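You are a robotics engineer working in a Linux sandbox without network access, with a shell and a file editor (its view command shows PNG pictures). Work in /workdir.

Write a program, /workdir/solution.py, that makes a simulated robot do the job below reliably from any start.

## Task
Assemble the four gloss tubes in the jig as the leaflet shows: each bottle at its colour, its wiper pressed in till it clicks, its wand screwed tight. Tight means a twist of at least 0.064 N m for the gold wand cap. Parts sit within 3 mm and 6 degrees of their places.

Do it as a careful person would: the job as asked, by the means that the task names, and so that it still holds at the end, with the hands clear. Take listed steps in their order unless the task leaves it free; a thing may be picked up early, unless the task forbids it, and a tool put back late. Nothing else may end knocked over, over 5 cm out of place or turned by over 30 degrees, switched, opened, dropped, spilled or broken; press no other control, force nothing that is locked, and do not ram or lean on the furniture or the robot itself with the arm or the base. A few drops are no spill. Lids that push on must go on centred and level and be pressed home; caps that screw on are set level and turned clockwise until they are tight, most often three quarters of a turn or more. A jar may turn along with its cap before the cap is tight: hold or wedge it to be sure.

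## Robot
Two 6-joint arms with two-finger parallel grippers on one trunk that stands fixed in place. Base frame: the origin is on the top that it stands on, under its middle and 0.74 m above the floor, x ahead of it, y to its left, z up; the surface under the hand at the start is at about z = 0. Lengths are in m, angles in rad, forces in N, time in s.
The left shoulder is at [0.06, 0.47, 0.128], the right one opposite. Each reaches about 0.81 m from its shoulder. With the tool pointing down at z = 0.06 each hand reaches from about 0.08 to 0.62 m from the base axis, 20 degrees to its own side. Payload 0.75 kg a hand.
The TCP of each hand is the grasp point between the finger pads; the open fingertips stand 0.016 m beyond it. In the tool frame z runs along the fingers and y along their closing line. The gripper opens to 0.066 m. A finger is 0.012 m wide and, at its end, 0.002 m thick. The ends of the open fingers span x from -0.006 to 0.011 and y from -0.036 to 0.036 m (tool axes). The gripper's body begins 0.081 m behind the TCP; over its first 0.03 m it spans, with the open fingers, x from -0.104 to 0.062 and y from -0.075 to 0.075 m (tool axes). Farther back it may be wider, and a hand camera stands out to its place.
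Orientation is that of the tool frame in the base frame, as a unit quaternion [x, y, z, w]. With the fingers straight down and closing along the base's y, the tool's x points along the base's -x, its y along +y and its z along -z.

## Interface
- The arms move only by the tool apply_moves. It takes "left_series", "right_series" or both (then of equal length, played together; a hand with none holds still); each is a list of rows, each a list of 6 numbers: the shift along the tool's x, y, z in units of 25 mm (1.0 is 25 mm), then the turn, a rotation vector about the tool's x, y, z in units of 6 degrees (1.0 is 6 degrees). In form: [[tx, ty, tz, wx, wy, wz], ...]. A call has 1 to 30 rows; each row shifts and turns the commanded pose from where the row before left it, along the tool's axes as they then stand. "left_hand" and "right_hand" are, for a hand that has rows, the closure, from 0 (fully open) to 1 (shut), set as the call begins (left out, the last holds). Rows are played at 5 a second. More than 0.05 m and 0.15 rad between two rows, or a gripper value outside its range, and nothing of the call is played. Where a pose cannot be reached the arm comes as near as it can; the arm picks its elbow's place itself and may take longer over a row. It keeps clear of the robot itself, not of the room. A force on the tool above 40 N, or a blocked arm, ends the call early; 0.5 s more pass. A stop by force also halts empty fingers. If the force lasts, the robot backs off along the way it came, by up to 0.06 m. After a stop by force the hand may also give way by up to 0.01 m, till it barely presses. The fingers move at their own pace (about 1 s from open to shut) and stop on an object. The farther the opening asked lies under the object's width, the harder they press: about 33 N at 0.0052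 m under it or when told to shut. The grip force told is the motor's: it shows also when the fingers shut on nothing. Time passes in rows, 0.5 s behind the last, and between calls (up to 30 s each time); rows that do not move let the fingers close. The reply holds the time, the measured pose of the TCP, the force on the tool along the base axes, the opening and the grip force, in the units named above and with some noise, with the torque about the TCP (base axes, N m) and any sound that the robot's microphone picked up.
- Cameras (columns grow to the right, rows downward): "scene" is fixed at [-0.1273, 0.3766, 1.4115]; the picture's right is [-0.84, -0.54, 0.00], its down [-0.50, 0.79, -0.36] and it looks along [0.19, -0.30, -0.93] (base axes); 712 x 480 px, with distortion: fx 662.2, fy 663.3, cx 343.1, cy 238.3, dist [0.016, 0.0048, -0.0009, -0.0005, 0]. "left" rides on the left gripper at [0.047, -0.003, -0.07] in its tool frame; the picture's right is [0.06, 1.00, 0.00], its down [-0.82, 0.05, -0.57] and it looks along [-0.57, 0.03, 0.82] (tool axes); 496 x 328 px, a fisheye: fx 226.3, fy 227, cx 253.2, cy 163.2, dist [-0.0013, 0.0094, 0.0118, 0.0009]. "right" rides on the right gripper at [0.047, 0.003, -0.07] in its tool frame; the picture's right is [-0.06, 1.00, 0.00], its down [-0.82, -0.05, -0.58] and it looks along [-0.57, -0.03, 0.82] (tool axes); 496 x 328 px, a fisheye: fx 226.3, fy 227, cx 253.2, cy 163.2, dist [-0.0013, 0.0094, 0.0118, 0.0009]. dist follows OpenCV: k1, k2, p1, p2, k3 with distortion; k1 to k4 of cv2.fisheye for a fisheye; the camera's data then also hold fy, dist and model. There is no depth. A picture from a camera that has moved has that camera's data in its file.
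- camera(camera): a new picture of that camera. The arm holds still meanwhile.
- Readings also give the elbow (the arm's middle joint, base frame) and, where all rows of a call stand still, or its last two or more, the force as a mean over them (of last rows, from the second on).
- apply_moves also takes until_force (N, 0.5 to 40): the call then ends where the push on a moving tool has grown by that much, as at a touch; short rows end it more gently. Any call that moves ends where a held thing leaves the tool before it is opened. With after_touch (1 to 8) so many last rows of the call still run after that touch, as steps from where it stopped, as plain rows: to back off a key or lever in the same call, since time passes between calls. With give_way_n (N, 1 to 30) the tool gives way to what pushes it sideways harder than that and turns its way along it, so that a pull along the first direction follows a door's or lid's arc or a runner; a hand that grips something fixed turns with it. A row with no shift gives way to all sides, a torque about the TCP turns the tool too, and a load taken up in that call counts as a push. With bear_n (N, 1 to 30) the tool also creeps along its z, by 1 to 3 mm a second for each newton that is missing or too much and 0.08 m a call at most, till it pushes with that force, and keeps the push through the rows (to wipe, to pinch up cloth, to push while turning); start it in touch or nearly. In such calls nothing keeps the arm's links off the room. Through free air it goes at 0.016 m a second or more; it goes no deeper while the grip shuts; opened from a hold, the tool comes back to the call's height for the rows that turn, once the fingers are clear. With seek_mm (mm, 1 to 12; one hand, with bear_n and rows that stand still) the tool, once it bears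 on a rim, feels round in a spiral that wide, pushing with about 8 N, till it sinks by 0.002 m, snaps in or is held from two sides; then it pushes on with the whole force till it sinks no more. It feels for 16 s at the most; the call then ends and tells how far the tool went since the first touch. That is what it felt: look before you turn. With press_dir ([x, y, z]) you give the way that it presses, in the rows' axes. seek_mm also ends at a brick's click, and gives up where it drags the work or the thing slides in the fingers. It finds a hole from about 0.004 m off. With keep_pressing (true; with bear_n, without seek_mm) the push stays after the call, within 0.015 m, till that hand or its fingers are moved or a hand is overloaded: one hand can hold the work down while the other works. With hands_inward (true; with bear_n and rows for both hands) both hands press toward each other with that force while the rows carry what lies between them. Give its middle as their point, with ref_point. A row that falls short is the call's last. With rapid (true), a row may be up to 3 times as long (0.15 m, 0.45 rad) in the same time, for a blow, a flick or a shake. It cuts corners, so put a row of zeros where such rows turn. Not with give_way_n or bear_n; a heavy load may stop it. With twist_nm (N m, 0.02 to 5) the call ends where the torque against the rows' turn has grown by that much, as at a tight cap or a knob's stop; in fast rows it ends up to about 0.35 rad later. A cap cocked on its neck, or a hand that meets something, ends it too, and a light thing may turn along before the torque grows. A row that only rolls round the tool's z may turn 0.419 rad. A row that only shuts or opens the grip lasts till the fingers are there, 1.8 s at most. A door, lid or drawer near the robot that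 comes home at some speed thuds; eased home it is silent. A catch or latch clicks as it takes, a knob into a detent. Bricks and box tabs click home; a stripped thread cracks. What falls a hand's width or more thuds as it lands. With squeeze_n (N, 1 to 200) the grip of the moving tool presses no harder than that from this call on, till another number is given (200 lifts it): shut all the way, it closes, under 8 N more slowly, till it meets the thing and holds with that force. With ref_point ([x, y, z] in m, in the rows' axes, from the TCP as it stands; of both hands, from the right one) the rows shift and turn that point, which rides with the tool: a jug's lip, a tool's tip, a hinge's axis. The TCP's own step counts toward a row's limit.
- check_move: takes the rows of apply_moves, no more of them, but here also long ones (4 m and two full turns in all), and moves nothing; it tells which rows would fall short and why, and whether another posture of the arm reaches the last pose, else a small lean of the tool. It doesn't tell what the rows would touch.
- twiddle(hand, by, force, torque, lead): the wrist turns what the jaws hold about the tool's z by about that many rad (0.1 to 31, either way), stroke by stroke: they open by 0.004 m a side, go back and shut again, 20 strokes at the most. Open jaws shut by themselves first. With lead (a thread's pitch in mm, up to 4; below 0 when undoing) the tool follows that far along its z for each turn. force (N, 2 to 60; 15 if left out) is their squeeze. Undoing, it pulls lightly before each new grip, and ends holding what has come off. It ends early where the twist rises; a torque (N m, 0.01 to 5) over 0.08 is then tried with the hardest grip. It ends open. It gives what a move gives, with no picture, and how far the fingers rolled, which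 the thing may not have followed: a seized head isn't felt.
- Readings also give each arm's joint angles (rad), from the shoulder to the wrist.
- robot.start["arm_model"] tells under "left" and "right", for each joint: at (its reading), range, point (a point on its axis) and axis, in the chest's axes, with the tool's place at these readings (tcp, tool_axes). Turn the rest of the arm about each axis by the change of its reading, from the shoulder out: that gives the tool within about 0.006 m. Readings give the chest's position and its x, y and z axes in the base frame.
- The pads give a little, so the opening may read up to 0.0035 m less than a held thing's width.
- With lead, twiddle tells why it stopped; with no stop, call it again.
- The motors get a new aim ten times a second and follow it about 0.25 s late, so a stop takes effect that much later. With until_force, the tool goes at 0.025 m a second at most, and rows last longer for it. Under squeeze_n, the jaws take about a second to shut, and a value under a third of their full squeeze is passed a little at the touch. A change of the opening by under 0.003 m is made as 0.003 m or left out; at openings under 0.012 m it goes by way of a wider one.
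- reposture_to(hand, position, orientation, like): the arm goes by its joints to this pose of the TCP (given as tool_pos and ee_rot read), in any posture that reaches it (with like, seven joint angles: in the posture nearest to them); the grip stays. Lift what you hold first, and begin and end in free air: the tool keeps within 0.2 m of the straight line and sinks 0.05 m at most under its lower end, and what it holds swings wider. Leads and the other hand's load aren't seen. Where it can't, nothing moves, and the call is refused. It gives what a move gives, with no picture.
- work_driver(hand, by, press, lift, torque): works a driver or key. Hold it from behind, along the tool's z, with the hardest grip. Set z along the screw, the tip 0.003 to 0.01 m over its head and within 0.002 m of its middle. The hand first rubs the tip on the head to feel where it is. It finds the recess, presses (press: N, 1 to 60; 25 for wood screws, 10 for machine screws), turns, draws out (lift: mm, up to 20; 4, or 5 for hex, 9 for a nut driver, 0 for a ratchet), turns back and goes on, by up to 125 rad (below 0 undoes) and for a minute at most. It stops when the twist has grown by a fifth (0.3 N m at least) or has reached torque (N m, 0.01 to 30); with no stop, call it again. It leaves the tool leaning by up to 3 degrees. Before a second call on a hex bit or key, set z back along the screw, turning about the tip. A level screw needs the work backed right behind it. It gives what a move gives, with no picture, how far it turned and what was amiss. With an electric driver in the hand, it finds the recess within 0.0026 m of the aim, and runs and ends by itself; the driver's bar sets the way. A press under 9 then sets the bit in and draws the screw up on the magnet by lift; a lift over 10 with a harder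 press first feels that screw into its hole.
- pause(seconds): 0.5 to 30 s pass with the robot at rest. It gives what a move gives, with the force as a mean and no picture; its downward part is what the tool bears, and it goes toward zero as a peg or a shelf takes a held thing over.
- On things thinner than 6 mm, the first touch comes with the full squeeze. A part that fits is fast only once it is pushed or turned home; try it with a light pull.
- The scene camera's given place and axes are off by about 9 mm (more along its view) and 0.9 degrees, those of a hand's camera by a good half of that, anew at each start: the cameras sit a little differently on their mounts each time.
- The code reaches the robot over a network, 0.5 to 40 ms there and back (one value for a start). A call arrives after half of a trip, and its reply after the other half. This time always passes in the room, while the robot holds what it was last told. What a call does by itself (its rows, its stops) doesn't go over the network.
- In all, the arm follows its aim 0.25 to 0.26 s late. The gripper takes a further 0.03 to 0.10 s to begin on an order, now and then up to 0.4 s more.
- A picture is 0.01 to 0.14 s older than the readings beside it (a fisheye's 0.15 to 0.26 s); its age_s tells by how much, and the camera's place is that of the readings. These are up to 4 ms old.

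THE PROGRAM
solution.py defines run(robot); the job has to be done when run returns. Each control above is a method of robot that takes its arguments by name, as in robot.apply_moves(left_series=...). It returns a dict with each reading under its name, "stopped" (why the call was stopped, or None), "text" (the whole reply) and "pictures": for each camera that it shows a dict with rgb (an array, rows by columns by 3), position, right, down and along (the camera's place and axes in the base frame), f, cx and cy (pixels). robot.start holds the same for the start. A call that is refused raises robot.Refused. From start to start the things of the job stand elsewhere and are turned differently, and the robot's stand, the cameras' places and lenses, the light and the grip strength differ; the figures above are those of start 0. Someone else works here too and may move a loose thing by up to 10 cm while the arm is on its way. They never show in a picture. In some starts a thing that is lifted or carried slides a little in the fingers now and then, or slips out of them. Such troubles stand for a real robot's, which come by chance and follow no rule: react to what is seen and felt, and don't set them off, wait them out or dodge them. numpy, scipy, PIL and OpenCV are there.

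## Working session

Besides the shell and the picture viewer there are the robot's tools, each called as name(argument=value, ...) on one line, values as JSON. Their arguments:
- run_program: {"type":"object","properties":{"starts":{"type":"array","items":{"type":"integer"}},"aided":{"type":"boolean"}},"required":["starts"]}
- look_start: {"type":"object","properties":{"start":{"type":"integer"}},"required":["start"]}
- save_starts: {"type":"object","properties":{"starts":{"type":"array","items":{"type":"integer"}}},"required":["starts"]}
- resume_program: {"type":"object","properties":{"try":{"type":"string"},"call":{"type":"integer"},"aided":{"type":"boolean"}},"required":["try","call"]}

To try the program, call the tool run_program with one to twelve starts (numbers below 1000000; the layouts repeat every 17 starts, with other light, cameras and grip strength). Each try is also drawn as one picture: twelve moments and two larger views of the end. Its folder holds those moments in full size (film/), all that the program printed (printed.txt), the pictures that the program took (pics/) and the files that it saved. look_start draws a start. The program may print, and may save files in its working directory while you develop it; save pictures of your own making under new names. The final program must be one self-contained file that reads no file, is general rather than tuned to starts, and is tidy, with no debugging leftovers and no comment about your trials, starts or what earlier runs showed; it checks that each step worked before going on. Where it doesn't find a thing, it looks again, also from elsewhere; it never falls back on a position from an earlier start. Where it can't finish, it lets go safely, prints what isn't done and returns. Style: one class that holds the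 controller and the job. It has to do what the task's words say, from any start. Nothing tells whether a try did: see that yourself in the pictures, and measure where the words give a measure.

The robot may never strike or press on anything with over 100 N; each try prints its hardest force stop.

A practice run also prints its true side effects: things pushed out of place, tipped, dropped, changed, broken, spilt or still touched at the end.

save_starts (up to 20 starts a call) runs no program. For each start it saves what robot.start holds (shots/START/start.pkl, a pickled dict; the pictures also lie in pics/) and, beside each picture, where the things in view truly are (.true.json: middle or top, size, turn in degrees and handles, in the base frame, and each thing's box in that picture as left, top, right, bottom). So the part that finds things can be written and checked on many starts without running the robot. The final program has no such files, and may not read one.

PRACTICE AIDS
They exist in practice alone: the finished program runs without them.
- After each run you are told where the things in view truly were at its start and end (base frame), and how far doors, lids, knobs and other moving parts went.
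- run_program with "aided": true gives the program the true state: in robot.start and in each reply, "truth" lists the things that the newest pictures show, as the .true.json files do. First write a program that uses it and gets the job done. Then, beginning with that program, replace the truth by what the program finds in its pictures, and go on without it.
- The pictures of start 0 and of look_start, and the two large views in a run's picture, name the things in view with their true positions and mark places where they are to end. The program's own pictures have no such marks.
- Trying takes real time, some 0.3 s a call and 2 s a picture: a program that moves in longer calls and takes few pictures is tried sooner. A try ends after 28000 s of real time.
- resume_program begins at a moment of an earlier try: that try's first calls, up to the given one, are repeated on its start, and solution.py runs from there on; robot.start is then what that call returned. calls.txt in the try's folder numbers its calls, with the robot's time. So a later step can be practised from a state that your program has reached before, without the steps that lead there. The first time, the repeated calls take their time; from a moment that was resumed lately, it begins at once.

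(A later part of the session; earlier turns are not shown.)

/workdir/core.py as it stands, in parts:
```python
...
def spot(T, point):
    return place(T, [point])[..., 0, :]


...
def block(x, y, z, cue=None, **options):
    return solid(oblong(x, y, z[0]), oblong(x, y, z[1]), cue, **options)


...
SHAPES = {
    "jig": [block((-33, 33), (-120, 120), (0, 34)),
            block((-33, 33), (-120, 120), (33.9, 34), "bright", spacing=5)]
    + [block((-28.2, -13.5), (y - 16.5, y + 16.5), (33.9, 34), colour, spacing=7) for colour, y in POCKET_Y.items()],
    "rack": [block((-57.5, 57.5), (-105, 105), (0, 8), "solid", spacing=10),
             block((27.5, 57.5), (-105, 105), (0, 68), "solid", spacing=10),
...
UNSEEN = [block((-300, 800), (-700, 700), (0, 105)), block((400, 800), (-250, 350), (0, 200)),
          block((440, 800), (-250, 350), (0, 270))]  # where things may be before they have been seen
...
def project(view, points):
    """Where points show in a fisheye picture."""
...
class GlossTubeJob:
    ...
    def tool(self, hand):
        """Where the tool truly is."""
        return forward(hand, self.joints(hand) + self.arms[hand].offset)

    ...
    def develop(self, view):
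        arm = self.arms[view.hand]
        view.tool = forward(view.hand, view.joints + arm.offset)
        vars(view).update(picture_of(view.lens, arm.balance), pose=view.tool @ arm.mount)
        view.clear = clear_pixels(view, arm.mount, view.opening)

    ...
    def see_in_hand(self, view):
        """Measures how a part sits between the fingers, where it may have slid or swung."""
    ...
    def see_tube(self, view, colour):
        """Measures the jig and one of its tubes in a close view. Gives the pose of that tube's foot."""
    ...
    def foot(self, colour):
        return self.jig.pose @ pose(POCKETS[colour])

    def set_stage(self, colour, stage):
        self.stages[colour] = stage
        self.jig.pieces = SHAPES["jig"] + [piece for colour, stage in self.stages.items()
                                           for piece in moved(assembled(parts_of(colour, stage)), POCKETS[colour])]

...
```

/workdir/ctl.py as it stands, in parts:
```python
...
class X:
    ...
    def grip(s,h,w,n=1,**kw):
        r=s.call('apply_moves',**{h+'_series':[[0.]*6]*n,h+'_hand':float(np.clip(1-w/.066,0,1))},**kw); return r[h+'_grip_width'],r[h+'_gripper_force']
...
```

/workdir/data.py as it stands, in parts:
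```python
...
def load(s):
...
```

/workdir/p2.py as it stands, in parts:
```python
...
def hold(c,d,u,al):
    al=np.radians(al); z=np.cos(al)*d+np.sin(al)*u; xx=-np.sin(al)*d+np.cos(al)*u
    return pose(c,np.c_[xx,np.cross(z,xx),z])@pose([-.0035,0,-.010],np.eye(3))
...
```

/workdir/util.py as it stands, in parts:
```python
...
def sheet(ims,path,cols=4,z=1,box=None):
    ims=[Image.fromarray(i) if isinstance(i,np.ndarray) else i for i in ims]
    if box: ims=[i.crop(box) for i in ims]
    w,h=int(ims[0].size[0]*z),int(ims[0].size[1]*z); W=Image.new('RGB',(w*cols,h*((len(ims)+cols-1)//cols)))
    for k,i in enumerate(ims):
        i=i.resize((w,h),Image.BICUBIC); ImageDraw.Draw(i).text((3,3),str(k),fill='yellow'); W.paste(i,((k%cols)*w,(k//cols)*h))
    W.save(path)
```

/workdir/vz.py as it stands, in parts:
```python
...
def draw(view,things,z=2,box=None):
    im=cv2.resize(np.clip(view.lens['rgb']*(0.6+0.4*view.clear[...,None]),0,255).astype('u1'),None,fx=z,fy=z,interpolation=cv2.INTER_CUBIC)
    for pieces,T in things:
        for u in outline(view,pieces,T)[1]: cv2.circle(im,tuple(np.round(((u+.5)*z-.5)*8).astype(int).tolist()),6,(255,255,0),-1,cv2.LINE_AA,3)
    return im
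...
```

View /workdir/runs/012_start0/film.png

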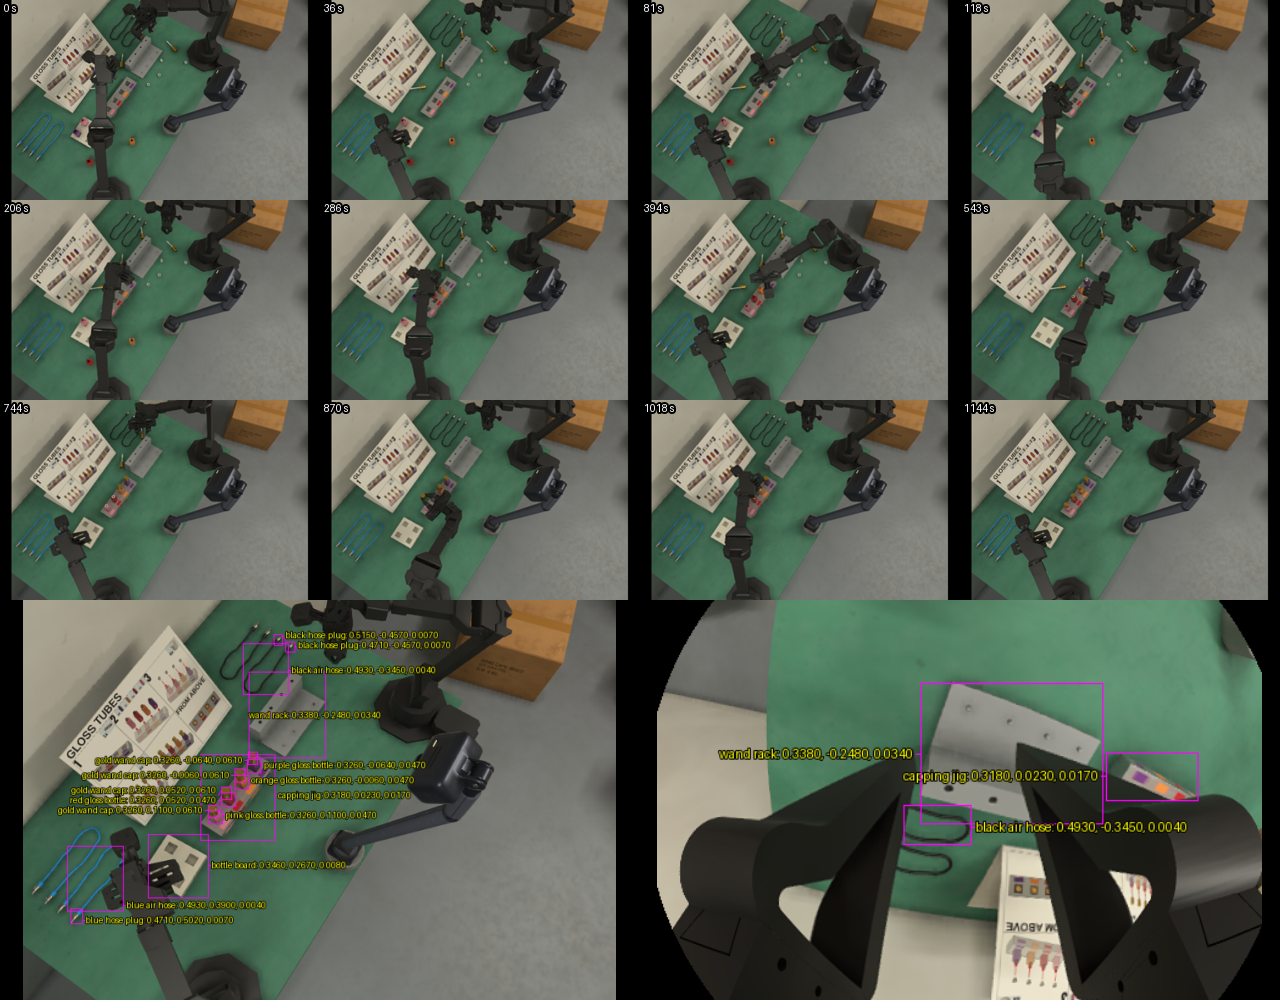

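```bash
cd /workdir; cat > rp.py <<'E'
"offline: rebuild the job at a snapshot of a run"
import pickle,glob,numpy as np,cv2,util,copy
from PIL import Image
from core import *
from vz import draw
np.set_printoptions(precision=1,suppress=True,linewidth=200)
class Dummy:
    class Refused(Exception): pass
class Run:
    def __init__(s,name):
        s.dir=glob.glob('/workdir/runs/%s'%name)[0]; s.log=pickle.load(open(s.dir+'/log.pkl','rb')); s.snaps=pickle.load(open(s.dir+'/snaps.pkl','rb'))
    def rgb(s,call): return np.array(Image.open(glob.glob(s.dir+'/pics/%03d_*.png'%call)[0]).convert('RGB'))
    def view(s,job,v):
        v=Record(**vars(v)); v.lens={**v.lens,'rgb':s.rgb(v.lens['call'])}; job.develop(v); return v
    def truth(s,call): return s.log[call][2].get('truth')
    def job(s,st,views=False):
        r=Dummy(); r.start=s.log[0][2]; job=GlossTubeJob(r); st=copy.deepcopy(st); job.reading=st['reading']
        th=lambda d:Record(**d,pieces=SHAPES[d['kind']])
        for h,a in st['arms'].items(): job.arms[h]=Record(**{**a,'held':th(a['held']) if a['held'] else None})
        job.things=[th(t) for t in st['things']]; job.jig=job.things[0]
        for c,k in st['stages'].items(): job.set_stage(c,k)
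        job.unseen=UNSEEN if st['unseen'] else []; job.tries=st['tries']; job.hints=st['hints']
        job.views=[s.view(job,v) for v in st['views']] if views else []
        return job
    def at(s,call,name,views=False,k=0):
        c,n,st,args=[x for x in s.snaps if x[0]==call and x[1]==name][k]; job=s.job(st,views)
        return job,[s.view(job,a) if hasattr(a,'lens') else job.things[a[1]] if isinstance(a,tuple) and a and isinstance(a[0],str) else a for a in args]
    def calls(s,name): return [x[0] for x in s.snaps if x[1]==name]
def zoom(v,things,point,r=70,z=3):
    u=np.round(project(v,np.asarray(point,float))).astype(int).clip(0,[495,327]); im=np.pad(draw(v,things,z),((r*z,)*2,(r*z,)*2,(0,0))); return im[u[1]*z:(u[1]+2*r)*z,u[0]*z:(u[0]+2*r)*z]
E
cat > v5.py <<'E'
from rp import *
R=Run('012_start0'); ims=[]
for c in (116,142,171,191,217,281):
    job,(v,)=R.at(c,'see_in_hand'); job.see_in_hand(v); h=job.arms[v.hand].held; T=v.tool@h.grip; job.see_tube(v,h.kind)
    pk=[block((-14,14),(-14,14),(23.9,24),'dark')]
    ims.append(zoom(v,[(h.pieces,T),(pk,job.foot(h.kind))],spot(T,[0,0,.035])))
util.sheet(ims,'viz/a.png',cols=3)
E
OMP_NUM_THREADS=1 timeout 550 python3 v5.py; sed -n 150,420p runs/012_start0/dev.txt | grep -v settle | cut -c1-150
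```

```text
 292  370   86        see_again wiper True err [2.4 1.1 0.2] tilt 0/0 sh 0.92/57 last 0.92/57 n9
 295  373   86        see_again wiper True err [2.9 1.4 0.2] tilt 0/0 sh 0.83/61 last 0.82/61 n9
 298  375   86        push True [-0.4 -0.8 -0.5] F [0.8 1.5 1.9]
 299  377   86        fingers 0 -> 14.5 
 303  382   87    see_in_hand wiper slid [ 1.9  0.1 -3.5] [  0.  -28.8  -0. ] | err [3.7 1.3 3.8] tilt 29/0 w14.5 sh 0.49/31 last 0.20/61 n45
 303  382   87    see_tube purple err [ 3.6 -0.3 -1. ] tilt 0/0 yaw -0.6 sh 0.73/359 last 0.52/110 n10
 310  389   88    see_in_hand wiper slid [ 2.   0.1 -3.2] [  0.  -16.7  -0. ] | err [2.3 1.  1.8] tilt 12/29 w14.5 sh 0.48/31 last 0.22/45 n45
 310  389   88    see_tube purple err [ 3.4 -0.3 -0.7] tilt 0/0 yaw -0.4 sh 0.82/58 last 0.56/16 n10
 314  393   89    see_in_hand wiper slid [ 1.8  0.1 -3.1] [  0.  -16.1  -0. ] | err [3.3 0.7 2.1] tilt 0/17 w14.5 sh 0.57/32 last 0.28/51 n45
 314  393   89    see_tube purple err [ 3.9 -0.6 -0.9] tilt 0/0 yaw -0.4 sh 0.54/92 last 0.31/44 n10
 318  397   89    push True [-0.5 -0.9 -1.8] F [-0.6  4.3  5.4]
 319  398   89    push True [ 0.7 -2.  -5. ] F [-2.9  4.8 13.5]
 320  399   89    fingers 32 -> 32.0 
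 323  401   90    see_tube purple err [ 3.6 -0.1 -0.1] tilt 0/0 yaw -1.6 sh 0.56/212 last 0.26/119 n10
 323  401   90    seated purple 2 True 
 323  401   90  advance orange
 323  401   90    fetch wiper
 323  401   91      take wiper@[ 215. -211.    6.] right a0 h12 o32 lean0 side0 c0.6
 326  406   92        see_again wiper True err [2.2 0.8 0.3] tilt 0/0 sh 0.92/58 last 0.92/58 n9
 330  410   92        see_again wiper True err [2.3 1.5 0.2] tilt 0/0 sh 0.71/61 last 0.71/61 n9
 332  412   92        push True [ 0.2 -0.7 -0.9] F [1.2 0.6 1.8]
 333  413   92        fingers 0 -> 14.5 
 337  419   93    see_in_hand wiper slid [-4.  -0.1  5.3] [ 0.1 12.2  0. ] | err [ 1.5  0.9 -5.1] tilt 12/1 w14.5 sh 0.59/49 last 0.13/64 n45
 337  419   93    see_tube orange err [ 3.8 -0.5 -0.6] tilt 0/0 yaw -0.2 sh 0.56/519 last 0.45/102 n10
 341  423   94    see_in_hand wiper slid [-3.9 -0.1  5.1] [ 0.1 11.8  0. ] | err [ 0.6  2.7 -4.1] tilt 1/12 w14.5 sh 0.51/44 last 0.18/65 n45
 341  423   94    see_tube orange err [ 3.8 -0.2 -0.7] tilt 0/0 yaw -0.5 sh 0.54/318 last 0.48/80 n10
 346  428   95    push True [1.  0.4 1.3] F [-1.5 -3.1  2.1]
 347  429   95    push True [ 1.1 -0.4 -1. ] F [0.8 1.5 2.3]
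 348  430   95    fingers 32 -> 31.5 
 351  432   95    see_tube orange err [ 3.5 -0.1 -0.3] tilt 0/0 yaw -0.4 sh 0.60/400 last 0.54/111 n10
 351  432   95    seated orange 2 True 
 351  432   95  advance red
 351  432   95    fetch wiper
 351  432   96      take wiper@[ 256. -297.    7.] right a30 h12 o32 lean50 side0 c2.7
 354  441   98        see_again wiper True err [-0.5 -1.2  0.7] tilt 80/80 sh 0.55/6 last 0.06/11 n108
 359  448   99        see_again wiper True err [2.  1.1 0.9] tilt 80/80 sh 0.60/65 last 0.60/65 n108
 361  452  100        push True [-1.2 -0.8 -0.8] F [-1.8 -2.6  2.7]
 363  454  100        fingers 0 -> 14.0 
 367  461  100    see_in_hand wiper slid [ 1.   0.2 -4.8] [ 0.  -0.3  0. ] | err [ 4.6 -0.6  5.7] tilt 1/3 w14.0 sh 0.49/34 last 0.06/53 n45
 367  461  101    see_tube red err [ 4.1 -0.4 -0.4] tilt 0/0 yaw -0.3 sh 0.63/449 last 0.30/5 n10
 373  466  101    see_in_hand wiper slid [ 0.9  0.1 -4.2] [ 0.  -0.3  0. ] | err [ 4.8 -0.1  4.8] tilt 1/2 w14.0 sh 0.47/31 last 0.08/43 n45
 373  466  102    see_tube red err [ 4.  -0.6 -0.3] tilt 0/0 yaw -0.2 sh 0.69/385 last 0.54/10 n10
 375  469  102    push True [-0.8 -0.6 -1.6] F [-0.2  1.6  5.4]
 376  470  102    push True [-1.1 -2.7 -7.4] F [ 0.5  1.8 13.9]
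 376  470  102    !! advance the wiper doesn't go in shares 
 376  470  102  recover
 377  472  102  advance red
 380  474  103    see_in_hand wiper slid [ 0.6  0.1 -3.7] [ 0.  -0.3  0. ] | err [ 4.5 -0.4  4.2] tilt 1/3 w14.0 sh 0.42/30 last 0.07/42 n45
 380  474  103    see_tube red err [ 4.2 -0.9 -0.1] tilt 0/0 yaw -0.3 sh 0.64/453 last 0.59/9 n10
 387  480  104    see_in_hand wiper slid [ 0.5  0.1 -3.4] [ 0.  -0.3  0. ] | err [ 4.8 -0.4  4.3] tilt 1/2 w14.0 sh 0.47/31 last 0.10/44 n45
 387  480  104    see_tube red err [ 4.1 -0.9 -0.4] tilt 0/0 yaw -0.3 sh 0.69/393 last 0.43/12 n10
 393  486  104    push True [ 0.8 -1.2 -1.1] F [0.9 1.6 5.1]
 394  487  104    push True [-0.8 -1.9 -6.8] F [-0.1 -0.1  7.5]
 395  488  104    fingers 32 -> 32.0 
 398  490  105    see_tube red err [ 4.4 -0.4  0. ] tilt 0/0 yaw -0.2 sh 0.70/104 last 0.70/104 n10
 398  490  105    seated red 2 True 
 398  490  105  advance pink
 398  490  105    fetch wiper
 398  490  106      take wiper@[ 131. -359.    6.] right a30 h12 o32 lean30 side0 c3.0
 401  498  106        see_again wiper True err [0.7 1.3 0.3] tilt 0/0 sh 0.91/48 last 0.91/48 n9
 405  502  107        see_again wiper True err [0.8 1.5 0.2] tilt 0/0 sh 0.70/48 last 0.70/48 n9
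 410  506  107        push True [-0.7 -0.4  0.3] F [-0.6  0.3  2.9]
 411  508  107        fingers 0 -> 14.7 
 415  516  107    see_in_hand wiper slid [ 3.1  0.2 -6.3] [ 0.  12.9  0.1] | err [5.2 0.2 6.3] tilt 13/1 w14.7 sh 0.51/30 last 0.10/51 n45
 415  516  108    see_tube pink err [ 5.  -1.   0.6] tilt 0/0 yaw -0.4 sh 0.78/364 last 0.57/9 n10
 415  516  108    !! advance the wiper has slid in the fingers shares 
 415  516  108  recover
 415  516  108  advance pink
 415  516  108    put_down right
 418  520  109      see_in_hand wiper slid [ 3.1  0.3 -6.5] [ 0.  13.   0.1] | err [3.  2.8 6.2] tilt 0/14 w14.7 sh 0.69/30 last 0.69/30 n1
 420  524  109      push True [ 4.1 -2.5 -4.5] F [-1.7 -4.2 15.2]
 421  525  109      fingers 32 -> 30.8 
 422  526  109    fetch wiper
 422  526  110      take wiper@[200.  20.   6.] left a0 h12 o25 lean0 side0 c0.5
 426  535  111        see_again wiper True err [ 4.3 -0.4  0.2] tilt 0/0 sh 0.92/57 last 0.18/55 n9
 429  538  111        see_again wiper True err [ 4.9 -0.7  0.2] tilt 0/0 sh 0.68/61 last 0.67/61 n9
 431  540  111        push True [ 0.3  0.4 -0.4] F [ 0.9 -2.6  2.4]
 432  542  111        fingers 0 -> 14.7 
 436  546  112    see_in_hand wiper slid [ 2.2 -0.2 -4.7] [-0.  -2.8 -0. ] | err [3.6 0.2 2.6] tilt 2/1 w14.7 sh 0.50/43 last 0.10/64 n45
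 436  546  113    see_tube pink err [ 4.4 -0.6 -0.3] tilt 0/0 yaw -0.5 sh 0.80/202 last 0.61/100 n10
 442  552  113    see_in_hand wiper slid [ 2.1 -0.2 -4.7] [ -0.  -13.8  -0. ] | err [ 4.5 -1.3  3.7] tilt 11/2 w14.7 sh 0.58/34 last 0.27/51 n45
 442  552  114    see_tube pink err [ 4.3 -0.7 -0.3] tilt 0/0 yaw -0.4 sh 0.79/151 last 0.58/73 n10
 446  556  115    see_in_hand wiper slid [ 1.9 -0.2 -4.4] [  0.  -13.1  -0. ] | err [ 4.6 -1.4  3.3] tilt 1/14 w14.7 sh 0.48/35 last 0.14/58 n45
 446  556  115    see_tube pink err [ 4.7 -1.   0.3] tilt 0/0 yaw -0.5 sh 0.81/148 last 0.51/54 n10
 451  562  115    push True [0.  1.4 0.3] F [ 2.8 -1.9  6.5]
 452  562  115    push True [-1.1  0.9 -3.4] F [ 3.8 -3.9 12.1]
 453  563  115    fingers 25 -> 25.1 
 456  565  116    see_tube pink err [ 4.8 -0.8 -0.5] tilt 0/0 yaw -0.1 sh 0.81/226 last 0.61/127 n10
 456  565  116    seated pink 2 True 
 456  565  116  advance purple
 456  565  116    press purple
 460  572  117      see_tube purple err [ 3.2 -0.5  0.1] tilt 0/0 yaw -1.2 sh 0.63/456 last 0.21/122 n10
 460  572  117      seated purple 2 True 
 463  576  118      see_tube purple err [ 2.9 -0.7 -0.4] tilt 0/0 yaw -1.1 sh 0.60/372 last 0.28/112 n10
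 464  580  118      fingers 10 -> 9.9 
 469  583  118      push True [-0.5 -0.5 -0. ] F [ 3.5  3.1 10.9]
 470  584  118      # None ['heard: snap']
 470  584  118      push True [-0.9 -0.9 -4.8] F [ 2.9  1.5 17.1]
 471  585  118  advance orange
 471  585  118    press orange
 474  588  119      see_tube orange err [ 3.6 -0.2  0.1] tilt 0/0 yaw -0.4 sh 0.77/608 last 0.65/123 n10
 474  588  119      seated orange 2 True 
 481  594  120      see_tube orange err [ 3.9 -0.2  0.3] tilt 0/0 yaw -0.4 sh 0.77/587 last 0.65/121 n10
 482  597  120      fingers 10 -> 8.5 
 487  601  120      push True [-1.1 -0.2  0.3] F [5.5 8.9 2.4]
 488  602  120      push True [-1.4 -1.3 -5.3] F [ 1.3  2.5 13.9]
 489  602  120      # None ['heard: snap']
 489  602  120      push True [-1.5 -1.  -9.5] F [ 2.2  3.5 18.6]
 490  604  120  advance red
 490  604  120    press red
 494  610  121      see_tube red err [ 4.3 -0.4 -0.3] tilt 0/0 yaw -0.5 sh 0.81/375 last 0.71/114 n10
 494  610  121      seated red 2 True 
 501  616  122      see_tube red err [ 4.  -0.5 -0.2] tilt 0/0 yaw -0.5 sh 0.77/348 last 0.66/114 n10
 502  620  122      fingers 10 -> 9.7 
 508  625  122      push True [-0.4 -0.  -0.1] F [-0.3  1.5  6.4]
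 509  626  122      push True [-0.8  1.1 -5.9] F [ 2.2 -0.8 13.6]
 510  626  122      # None ['heard: snap']
 510  626  122      push True [-1.5  1.4 -9.8] F [ 1.  -0.9 20.4]
 511  628  122  advance pink
 511  628  122    press pink
 514  630  123      see_tube pink err [ 4.5 -0.9 -0.4] tilt 0/0 yaw -0.2 sh 0.78/428 last 0.69/122 n10
 514  630  123      seated pink 2 True 
 521  636  124      see_tube pink err [ 4.7 -0.8 -0.4] tilt 0/0 yaw -0.1 sh 0.76/380 last 0.65/121 n10
 522  640  124      fingers 10 -> 9.2 
 525  642  124      push True [-1.   0.2 -0.3] F [ 1.2 -2.2  6.1]
 526  643  124      push True [-1.8  0.9 -6. ] F [ 0.6 -2.9 15.3]
 527  644  124      # None ['heard: snap']
 527  644  124      push True [ -1.4   0.8 -10.2] F [ 1.3 -0.3 20.5]
 528  645  124  advance purple
 528  645  124    fetch wand
 528  645  126      take wand@[437.  19.  11.] right a61 h16 o38 lean29 side0 c2.5
 532  653  127        see_again wand True err [ 4.8 -0.1 -1.8] tilt 87/90 sh 0.90/137 last 0.57/147 n9
 535  656  127        see_again wand True err [ 4.7 -0.3 -1.3] tilt 88/90 sh 0.89/141 last 0.88/142 n9
 541  662  127        push True [ 0.1  0.3 -0.5] F [1.2 1.  1.4]
 542  663  127        fingers 0 -> 20.7 
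 546  670  127    see_in_hand wand slid [-1.   0.1 -1.3] [0.  0.4 0.2] | err [ 4.1 -1.2 -0.3] tilt 0/2 w20.7 sh 0.80/101 last 0.80/101 n1
 546  670  128    see_tube purple err [ 3.3 -0.6 -0.4] tilt 0/0 yaw -0.4 sh 0.72/189 last 0.62/131 n10
 552  675  128    see_in_hand wand slid [-1.1 -0.  -1. ] [-0.  -0.7 -0. ] | err [ 4.4 -1.  -1. ] tilt 2/2 w20.7 sh 0.65/101 last 0.65/101 n1
 552  675  129    see_tube purple err [ 3.4 -0.5 -0.2] tilt 0/0 yaw -0.4 sh 0.67/161 last 0.59/120 n10
 554  678  129    push True [-0.3 -0.3  0.8] F [0.1 0.9 2.4]
 555  680  129    push True [ 0.  -1.1 -0.7] F [0.  0.2 3.1]
 556  682  129    fingers 38 -> 37.7 
 559  684  130    see_tube purple err [ 3.5 -0.3 -0.8] tilt 0/0 yaw -0.7 sh 0.78/181 last 0.69/117 n10
 559  684  130    seated purple 4 True sh 0.81/80 last 0.81/80 n1
 559  684  130  advance orange
 559  684  130    fetch wand
 559  684  132      take wand@[ 229. -399.   11.] right a70 h16 o38 lean20 side0 c3.1
 562  693  132        see_again wand True err [ 1.7  0.2 -0.5] tilt 89/90 sh 0.83/148 last 0.83/148 n9
 566  697  133        see_again wand True err [ 1.4  0.4 -0.1] tilt 89/90 sh 0.81/146 last 0.81/146 n9
 572  702  133        push True [-1.7 -1.6 -1.5] F [-0.3  2.1  3.4]
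 575  705  133        fingers 0 -> 20.7 
 579  713  133    see_in_hand wand slid [-1.3  0.1 -0.3] [-0.   0.  -0.2] | err [ 5.  -1.1 -0.5] tilt 1/1 w20.7 sh 0.88/110 last 0.88/110 n1
 579  713  134    see_tube orange err [ 4.  -0.2  0.2] tilt 0/0 yaw -0.9 sh 0.71/173 last 0.60/126 n10
 582  716  134    see_in_hand wand slid [-1.4  0.1  0.1] [-0.  -0.5 -0.2] | err [ 4.1  0.1 -0.5] tilt 1/1 w20.7 sh 0.71/112 last 0.71/112 n1
 582  716  135    see_tube orange err [ 3.7  0.  -0.1] tilt 0/0 yaw -0.5 sh 0.69/160 last 0.59/120 n10
 587  722  135    push True [ 0.5 -1.2  0.2] F [-0.4  1.3  2.1]
 588  724  135    push True [ 1.3 -0.8 -1.1] F [-0.2 -0.9  3.6]
 589  725  135    fingers 38 -> 37.7 
 592  727  137    see_tube orange err [ 4.  -0.5 -0.5] tilt 0/0 yaw -0.7 sh 0.74/185 last 0.65/121 n10
 592  727  137    seated orange 4 True sh 0.69/80 last 0.69/80 n1
 592  727  137  advance red
 592  727  137    fetch wand
 592  727  142      take wand@[ 430. -369.   11.] right a84 h16 o38 lean6 side0 c3.3
 596  742  142        see_again wand True err [ 1.  -1.7 -0.9] tilt 88/90 sh 0.88/150 last 0.81/150 n9
 600  746  142        see_again wand True err [ 1.3 -1.1 -0.2] tilt 89/90 sh 0.86/148 last 0.86/148 n9
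 605  750  142        push True [-0.1 -0.9 -2.2] F [0.4 1.2 2.6]
 608  753  142        fingers 0 -> 20.7 
 609  754  142      put_down right
 612  760  143        see_in_hand wand slid [1.1 0.  0.3] [-0.  -1.  -0.2] | err [ 4.2 -1.4  0.6] tilt 90/91 w20.7 sh 0.82/119 last 0.82/119 n1
 615  764  143        push True [ 0.1 -1.1 -2.1] F [ 1.6  1.5 11.8]
 616  765  143        fingers 38 -> 36.6 
 617  766  143    fetch wand
 617  766  145      take wand@[420. -60.  11.] right a61 h16 o29 lean32 side15 c3.5
 620  771  145        see_again wand True err [ 3.7 -1.1 -0.1] tilt 90/90 sh 0.83/146 last 0.78/146 n9
 624  775  146        see_again wand True err [ 3.5  0.2 -0.6] tilt 90/90 sh 0.88/141 last 0.88/141 n9
 630  781  146        push True [-0.   1.  -1.2] F [-0.1  0.3  4.6]
 633  783  146        fingers 0 -> 20.7 
 637  792  147    see_in_hand wand slid [-0.3 -0.1 -0.1] [0.2 0.7 0.6] | err [ 5.2 -1.1  0.4] tilt 0/0 w20.7 sh 0.86/101 last 0.86/101 n1
 637  792  148    see_tube red err [ 4.6 -0.3 -0. ] tilt 0/0 yaw -0.3 sh 0.74/172 last 0.66/122 n10
 640  795  148    see_in_hand wand slid [-0.7  0.1  0.4] [0.2 0.4 0.9] | err [ 4.7 -1.1 -0.6] tilt 1/0 w20.7 sh 0.75/102 last 0.75/102 n1
 640  795  149    see_tube red err [ 4.5 -0.2 -0.1] tilt 0/0 yaw -0.4 sh 0.73/158 last 0.65/114 n10
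 642  799  149    push True [ 0.4  0.4 -0.1] F [0.1 1.2 3.2]
 643  801  149    push True [ 0.4  0.  -0.3] F [-0.8  1.9  7.2]
 644  802  149    fingers 29 -> 28.8 
 647  804  151    see_tube red err [ 4.6 -0.6 -0.2] tilt 0/0 yaw -0.8 sh 0.77/155 last 0.69/111 n10
 647  804  151    seated red 4 True sh 0.82/80 last 0.82/80 n1
 647  804  151  advance pink
 647  804  151    fetch wand
 647  804  157      take wand@[ 427. -147.   11.] right a90 h-34 o13 lean0 side0 c4.6
 651  822  158        see_again wand True err [ 2.8 -1.7 -0.6] tilt 89/90 sh 0.81/124 last 0.16/124 n9
 654  825  158        see_again wand True err [ 3.  -1.3 -0.9] tilt 89/90 sh 0.80/119 last 0.80/119 n9
 659  829  158        push True [-0.3  0.3 -0.8] F [1.  0.6 2.1]
 660  830  158        fingers 0 -> 4.6 
 661  832  158      put_down right
 664  836  159        see_in_hand wand slid [ 0.1 -0.2 -0.1] [-0.   0.4  0.3] | err [ 4.2 -0.2  0.7] tilt 90/91 w4.6 sh 0.73/77 last 0.73/77 n1
 669  841  159        push True [-0.4 -0.1 -1.5] F [ 0.3 -1.3  4.9]
 670  842  159        fingers 13 -> 13.6 
 671  844  159    fetch wand
 671  844  161      take wand@[200. -20.  11.] left a70 h16 o29 lean20 side0 c2.3
 675  854  161        see_again wand True err [ 3.4 -0.  -0.3] tilt 89/90 sh 0.84/148 last 0.81/148 n9
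 678  857  162        see_again wand True err [ 3.8 -0.1 -0. ] tilt 89/90 sh 0.85/145 last 0.84/145 n9
 684  862  162        push True [-0.3  0.7  0.2] F [ 1.8 -2.5  1.8]
 685  863  162        fingers 0 -> 20.7 
 689  870  162    see_in_hand wand slid [ 0.1 -0.  -1.7] [ 0.  -0.7  0.3] | err [ 4.2 -0.8 -0.7] tilt 1/1 w20.7 sh 0.90/110 last 0.90/110 n1
 689  870  164    see_tube pink err [ 4.  -0.3 -0.3] tilt 0/0 yaw -0.7 sh 0.72/204 last 0.60/128 n10
 693  875  164    see_in_hand wand slid [-0.3  0.  -1.2] [ 0.1 -1.2  0.5] | err [ 3.7 -0.4 -0.3] tilt 1/2 w20.7 sh 0.81/111 last 0.81/111 n1
 693  875  165    see_tube pink err [ 4.3 -0.4 -0.1] tilt 0/0 yaw -0.5 sh 0.73/163 last 0.67/119 n10Traceback (most recent call last):
  File "/workdir/v5.py", line 4, in <module>
    job,(v,)=R.at(c,'see_in_hand'); job.see_in_hand(v); h=job.arms[v.hand].held; T=v.tool@h.grip; job.see_tube(v,h.kind)
             ~~~~^^^^^^^^^^^^^^^^^
  File "/workdir/rp.py", line 27, in at
    return job,[s.view(job,a) if hasattr(a,'lens') else job.things[a[1]] if isinstance(a,tuple) and a and isinstance(a[0],str) else a for a in args]
                ~~~~~~^^^^^^^
  File "/workdir/rp.py", line 14, in view
    v=Record(**vars(v)); v.lens={**v.lens,'rgb':s.rgb(v.lens['call'])}; job.develop(v); return v
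                                                ~~~~~^^^^^^^^^^^^^^^^
  File "/workdir/rp.py", line 12, in rgb
    def rgb(s,call): return np.array(Image.open(glob.glob(s.dir+'/pics/%03d_*.png'%call)[0]).convert('RGB'))
                                                ~~~~~~~~~~~~~~~~~~~~~~~~~~~~~~~~~~~~~~~~^^^
IndexError: list index out of range
```

View /workdir/viz/a.png

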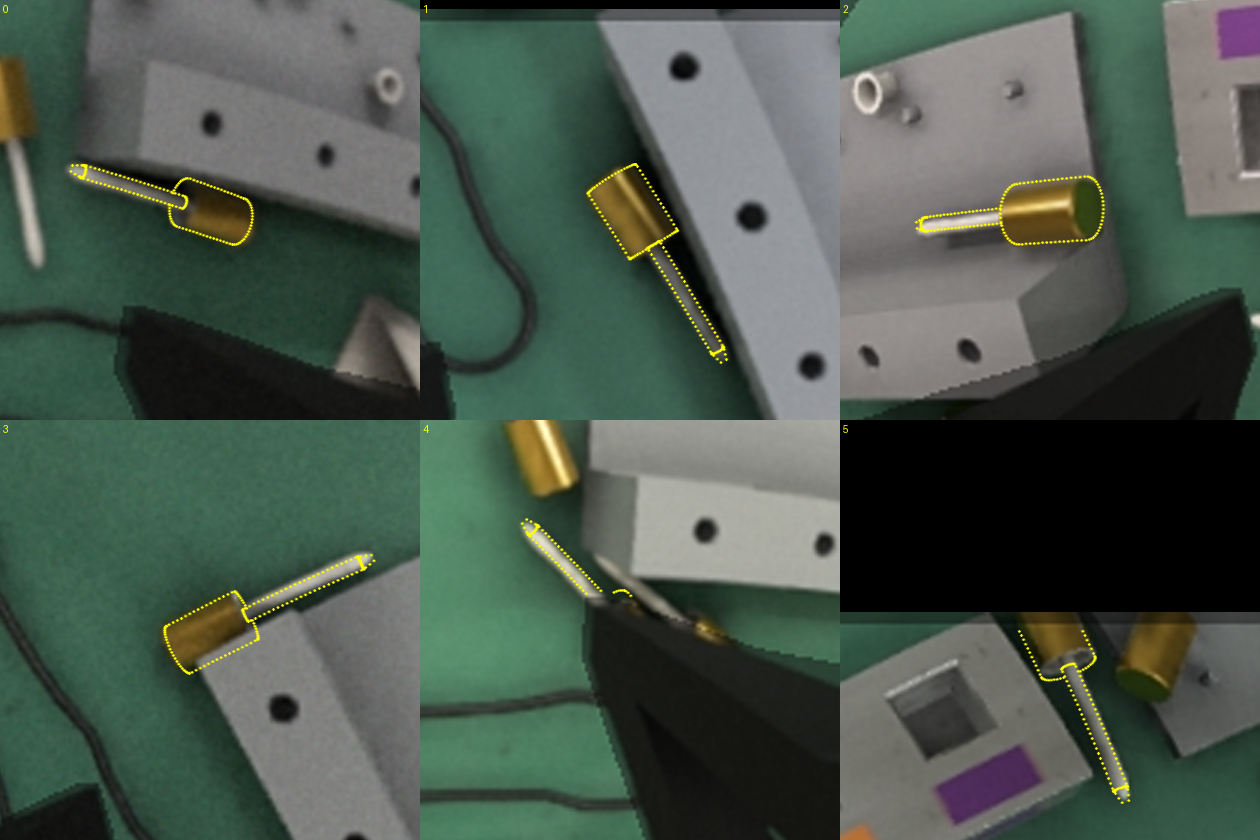

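```bash
cd /workdir; ls runs/012_start0/pics | head -30 | tr '\n' ' '; ls runs/012_start0/pics | wc -l; grep -n camera runs/012_start0/calls.txt | head -5;  grep -c camera runs/012_start0/calls.txt; ls runs/012_start0/pics | tail -4
```

```text
000_left.json 000_left.png 000_right.json 000_right.png 000_scene.json 000_scene.png 006_left.json 006_left.png 009_left.json 009_left.png 013_left.json 013_left.png 017_left.json 017_left.png 020_left.json 020_left.png 024_left.json 024_left.png 027_left.json 027_left.png 031_left.json 031_left.png 036_right.json 036_right.png 040_right.json 040_right.png 043_right.json 043_right.png 047_right.json 047_right.png 278
5:5 7.7 s camera
8:8 10.7 s camera
11:11 14.1 s camera
14:14 18.1 s camera
17:17 21.3 s camera
136
898_left.json
898_left.png
961_left.json
961_left.png
```

```bash
cd /workdir; python3 - <<'E'
t=open('rp.py').read()
t=t.replace("    def rgb(s,call): return np.array(Image.open(glob.glob(s.dir+'/pics/%03d_*.png'%call)[0]).convert('RGB'))",
"""        F=sorted((f for f in glob.glob(s.dir+'/pics/*.png') if '/000_' not in f),key=lambda f:int(f.split('/')[-1].split('_')[0])); C=[i for i,e in enumerate(s.log) if e[0]=='camera']
        assert len(F)==len(C),(len(F),len(C)); s.files=dict(zip(C,F))
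    def rgb(s,call): return np.array(Image.open(s.files[call]).convert('RGB'))""")
open('rp.py','w').write(t)
E
OMP_NUM_THREADS=1 timeout 550 python3 v5.py
```

```text
(no output)
```

View /workdir/viz/a.png

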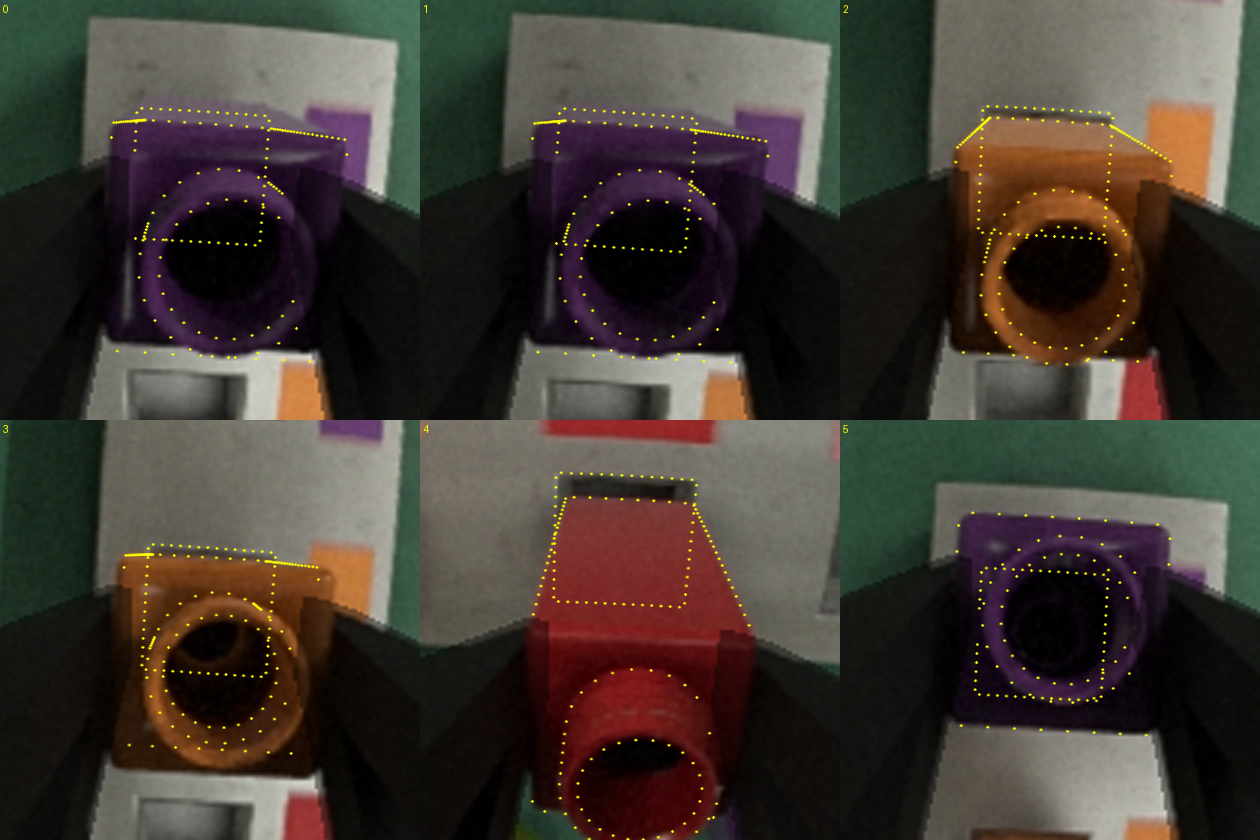

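```bash
cd /workdir; cat > v6.py <<'E'
from rp import *
ims=[]
for name in ('012_start0','012_start3','012_start5'):
  R=Run(name); last=None
  for c in R.calls('see_in_hand'):
    job,(v,)=R.at(c,'see_in_hand'); h=job.arms[v.hand].held
    if h.kind!='wiper' or norm(h.grip@h.hold.tool-np.eye(4))>1e-6: continue
    T=v.tool@h.grip
    ims.append(zoom(v,[(h.pieces,T)],spot(T,[0,0,.008]),50,3))
util.sheet(ims,'viz/a.png',cols=5)
E
OMP_NUM_THREADS=1 timeout 550 python3 v6.py; sed -n '/screw purple/,$p' runs/012_start0/dev.txt | head -64 | cut -c1-130
```

```text
 700  884  167    screw purple
 704  894  169      see_tube purple err [ 3.3 -0.3 -0.7] tilt 0/0 yaw -0.3 sh 0.77/445 last 0.64/118 n10
 704  894  169      seated purple 4 True sh 0.88/80 last 0.88/80 n1
 705  897  169      settle [-0.2 -0.1  0.1  0.   0.1 -0.3] 
 707  898  171      see_tube purple err [ 3.3 -0.3 -0.9] tilt 0/0 yaw -0.1 sh 0.81/382 last 0.75/118 n10
 712  904  171      settle [-0.2  0.6  0.9 -0.1 -0.3 -0. ] 
 713  906  171      roll -3.45 True q6 -2.79 twist -0.03 
 714  907  171      roll 0.10 True q6 -2.71 twist 0.01 
 715  908  171      settle [-0.1 -0.9 -1.  -0.7 -0.3  0.2] 
 717  910  171      fingers 0 -> 20.7 
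 718  912  171      roll 2.80 True q6 0.09 twist 0.02 
 719  914  171      roll 2.71 True q6 2.79 twist -0.02 
 720  915  171      fingers 37 -> 36.8 
 721  918  171      roll -5.61 True q6 -2.80 twist -0.01 
 722  919  171      roll 0.10 True q6 -2.71 twist 0.06 
 723  920  171      settle [-0.4  0.2  1.  -0.4 -0.5 -0.1] 
 725  923  171      fingers 0 -> 20.9 
 726  924  171      roll 2.80 True q6 0.07 twist -0.01 
 727  926  171      roll 2.73 True q6 2.80 twist 0.01 
 728  927  171      fingers 37 -> 37.0 
 729  931  171      roll -5.61 True q6 -2.79 twist 0.00 
 730  932  171      roll 0.10 True q6 -2.71 twist 0.00 
 731  933  171      settle [-0.8 -0.1  1.5 -0.6 -0.5  0.6] 
 733  935  171      fingers 0 -> 20.9 
 734  937  171      # stopped in row 6 (right hand): the torque grew by the amount asked; the commanded pose is now the measured o
 734  937  171      roll 2.80 False q6 -1.13 twist -0.09 
 735  938  171      # stopped in row 1 (right hand): the torque grew by the amount asked; the commanded pose is now the measured o
 735  938  171      roll 0.10 False q6 -1.06 twist 0.03 
 736  939  171      roll 0.10 True q6 -0.97 twist 0.14 
 737  939  171      roll 0.10 True q6 -0.88 twist 0.11 
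 738  940  171      roll 0.10 True q6 -0.78 twist 0.21 
 740  942  171      fingers 37 -> 37.3 
 741  943  171      fingers 37 -> 37.3 
 744  945  173      see_tube purple err [ 3.6 -0.8 -0.6] tilt 0/0 yaw 0.6 sh 0.75/593 last 0.63/116 n10
 744  945  173      seated purple 5 True sh 0.72/80 last 0.72/80 n1
 744  945  173  advance orange
 744  945  173    screw orange
 747  950  174      see_tube orange err [ 3.8 -0.6 -0.8] tilt 1/0 yaw -0.3 sh 0.80/447 last 0.73/110 n10
 747  950  174      seated orange 4 True sh 0.72/80 last 0.72/80 n1
 752  956  174      settle [-0.3 -0.   0.   0.4  0.  -0.1] 
 754  957  176      see_tube orange err [ 3.9 -0.1 -0.5] tilt 0/0 yaw -0.3 sh 0.77/401 last 0.62/110 n10
 756  960  176      settle [ 0.2 -0.1 -0.  -0.   0.  -0.2] 
 757  962  176      roll -1.68 True q6 -2.78 twist -0.02 
 758  962  176      roll 0.10 True q6 -2.70 twist 0.00 
 758  962  176      settle [ 0.9 -0.3  0.3 -0.5  0.1 -0.2] 
 760  965  176      fingers 0 -> 20.7 
 761  968  176      roll 2.80 True q6 0.09 twist 0.01 
 762  969  176      roll 2.71 True q6 2.80 twist 0.02 
 763  970  176      fingers 37 -> 36.8 
 764  974  176      roll -5.62 True q6 -2.79 twist 0.04 
 765  975  176      roll 0.10 True q6 -2.71 twist 0.02 
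 767  976  176      settle [-0.8 -0.6 -2.1 -0.8  0.8  0. ] 
 769  979  176      fingers 0 -> 20.7 
 770  982  176      roll 2.80 True q6 0.08 twist 0.01 
 771  984  176      roll 2.72 True q6 2.80 twist -0.02 
 772  985  176      fingers 37 -> 37.5 
 773  988  176      roll -5.61 True q6 -2.79 twist 0.01 
 774  989  176      roll 0.10 True q6 -2.71 twist 0.01 
 776  991  176      settle [ 0.8 -0.7 -0.1 -0.1  0.1  0.2] 
 778  993  176      fingers 0 -> 20.7 
 779  995  176      # stopped in row 6 (right hand): the torque grew by the amount asked; the commanded pose is now the measured o
 779  995  176      roll 2.80 False q6 -1.20 twist -0.05 
 780  996  176      # stopped in row 1 (right hand): the torque grew by the amount asked; the commanded pose is now the measured o
 780  996  176      roll 0.10 False q6 -1.13 twist 0.05 
```

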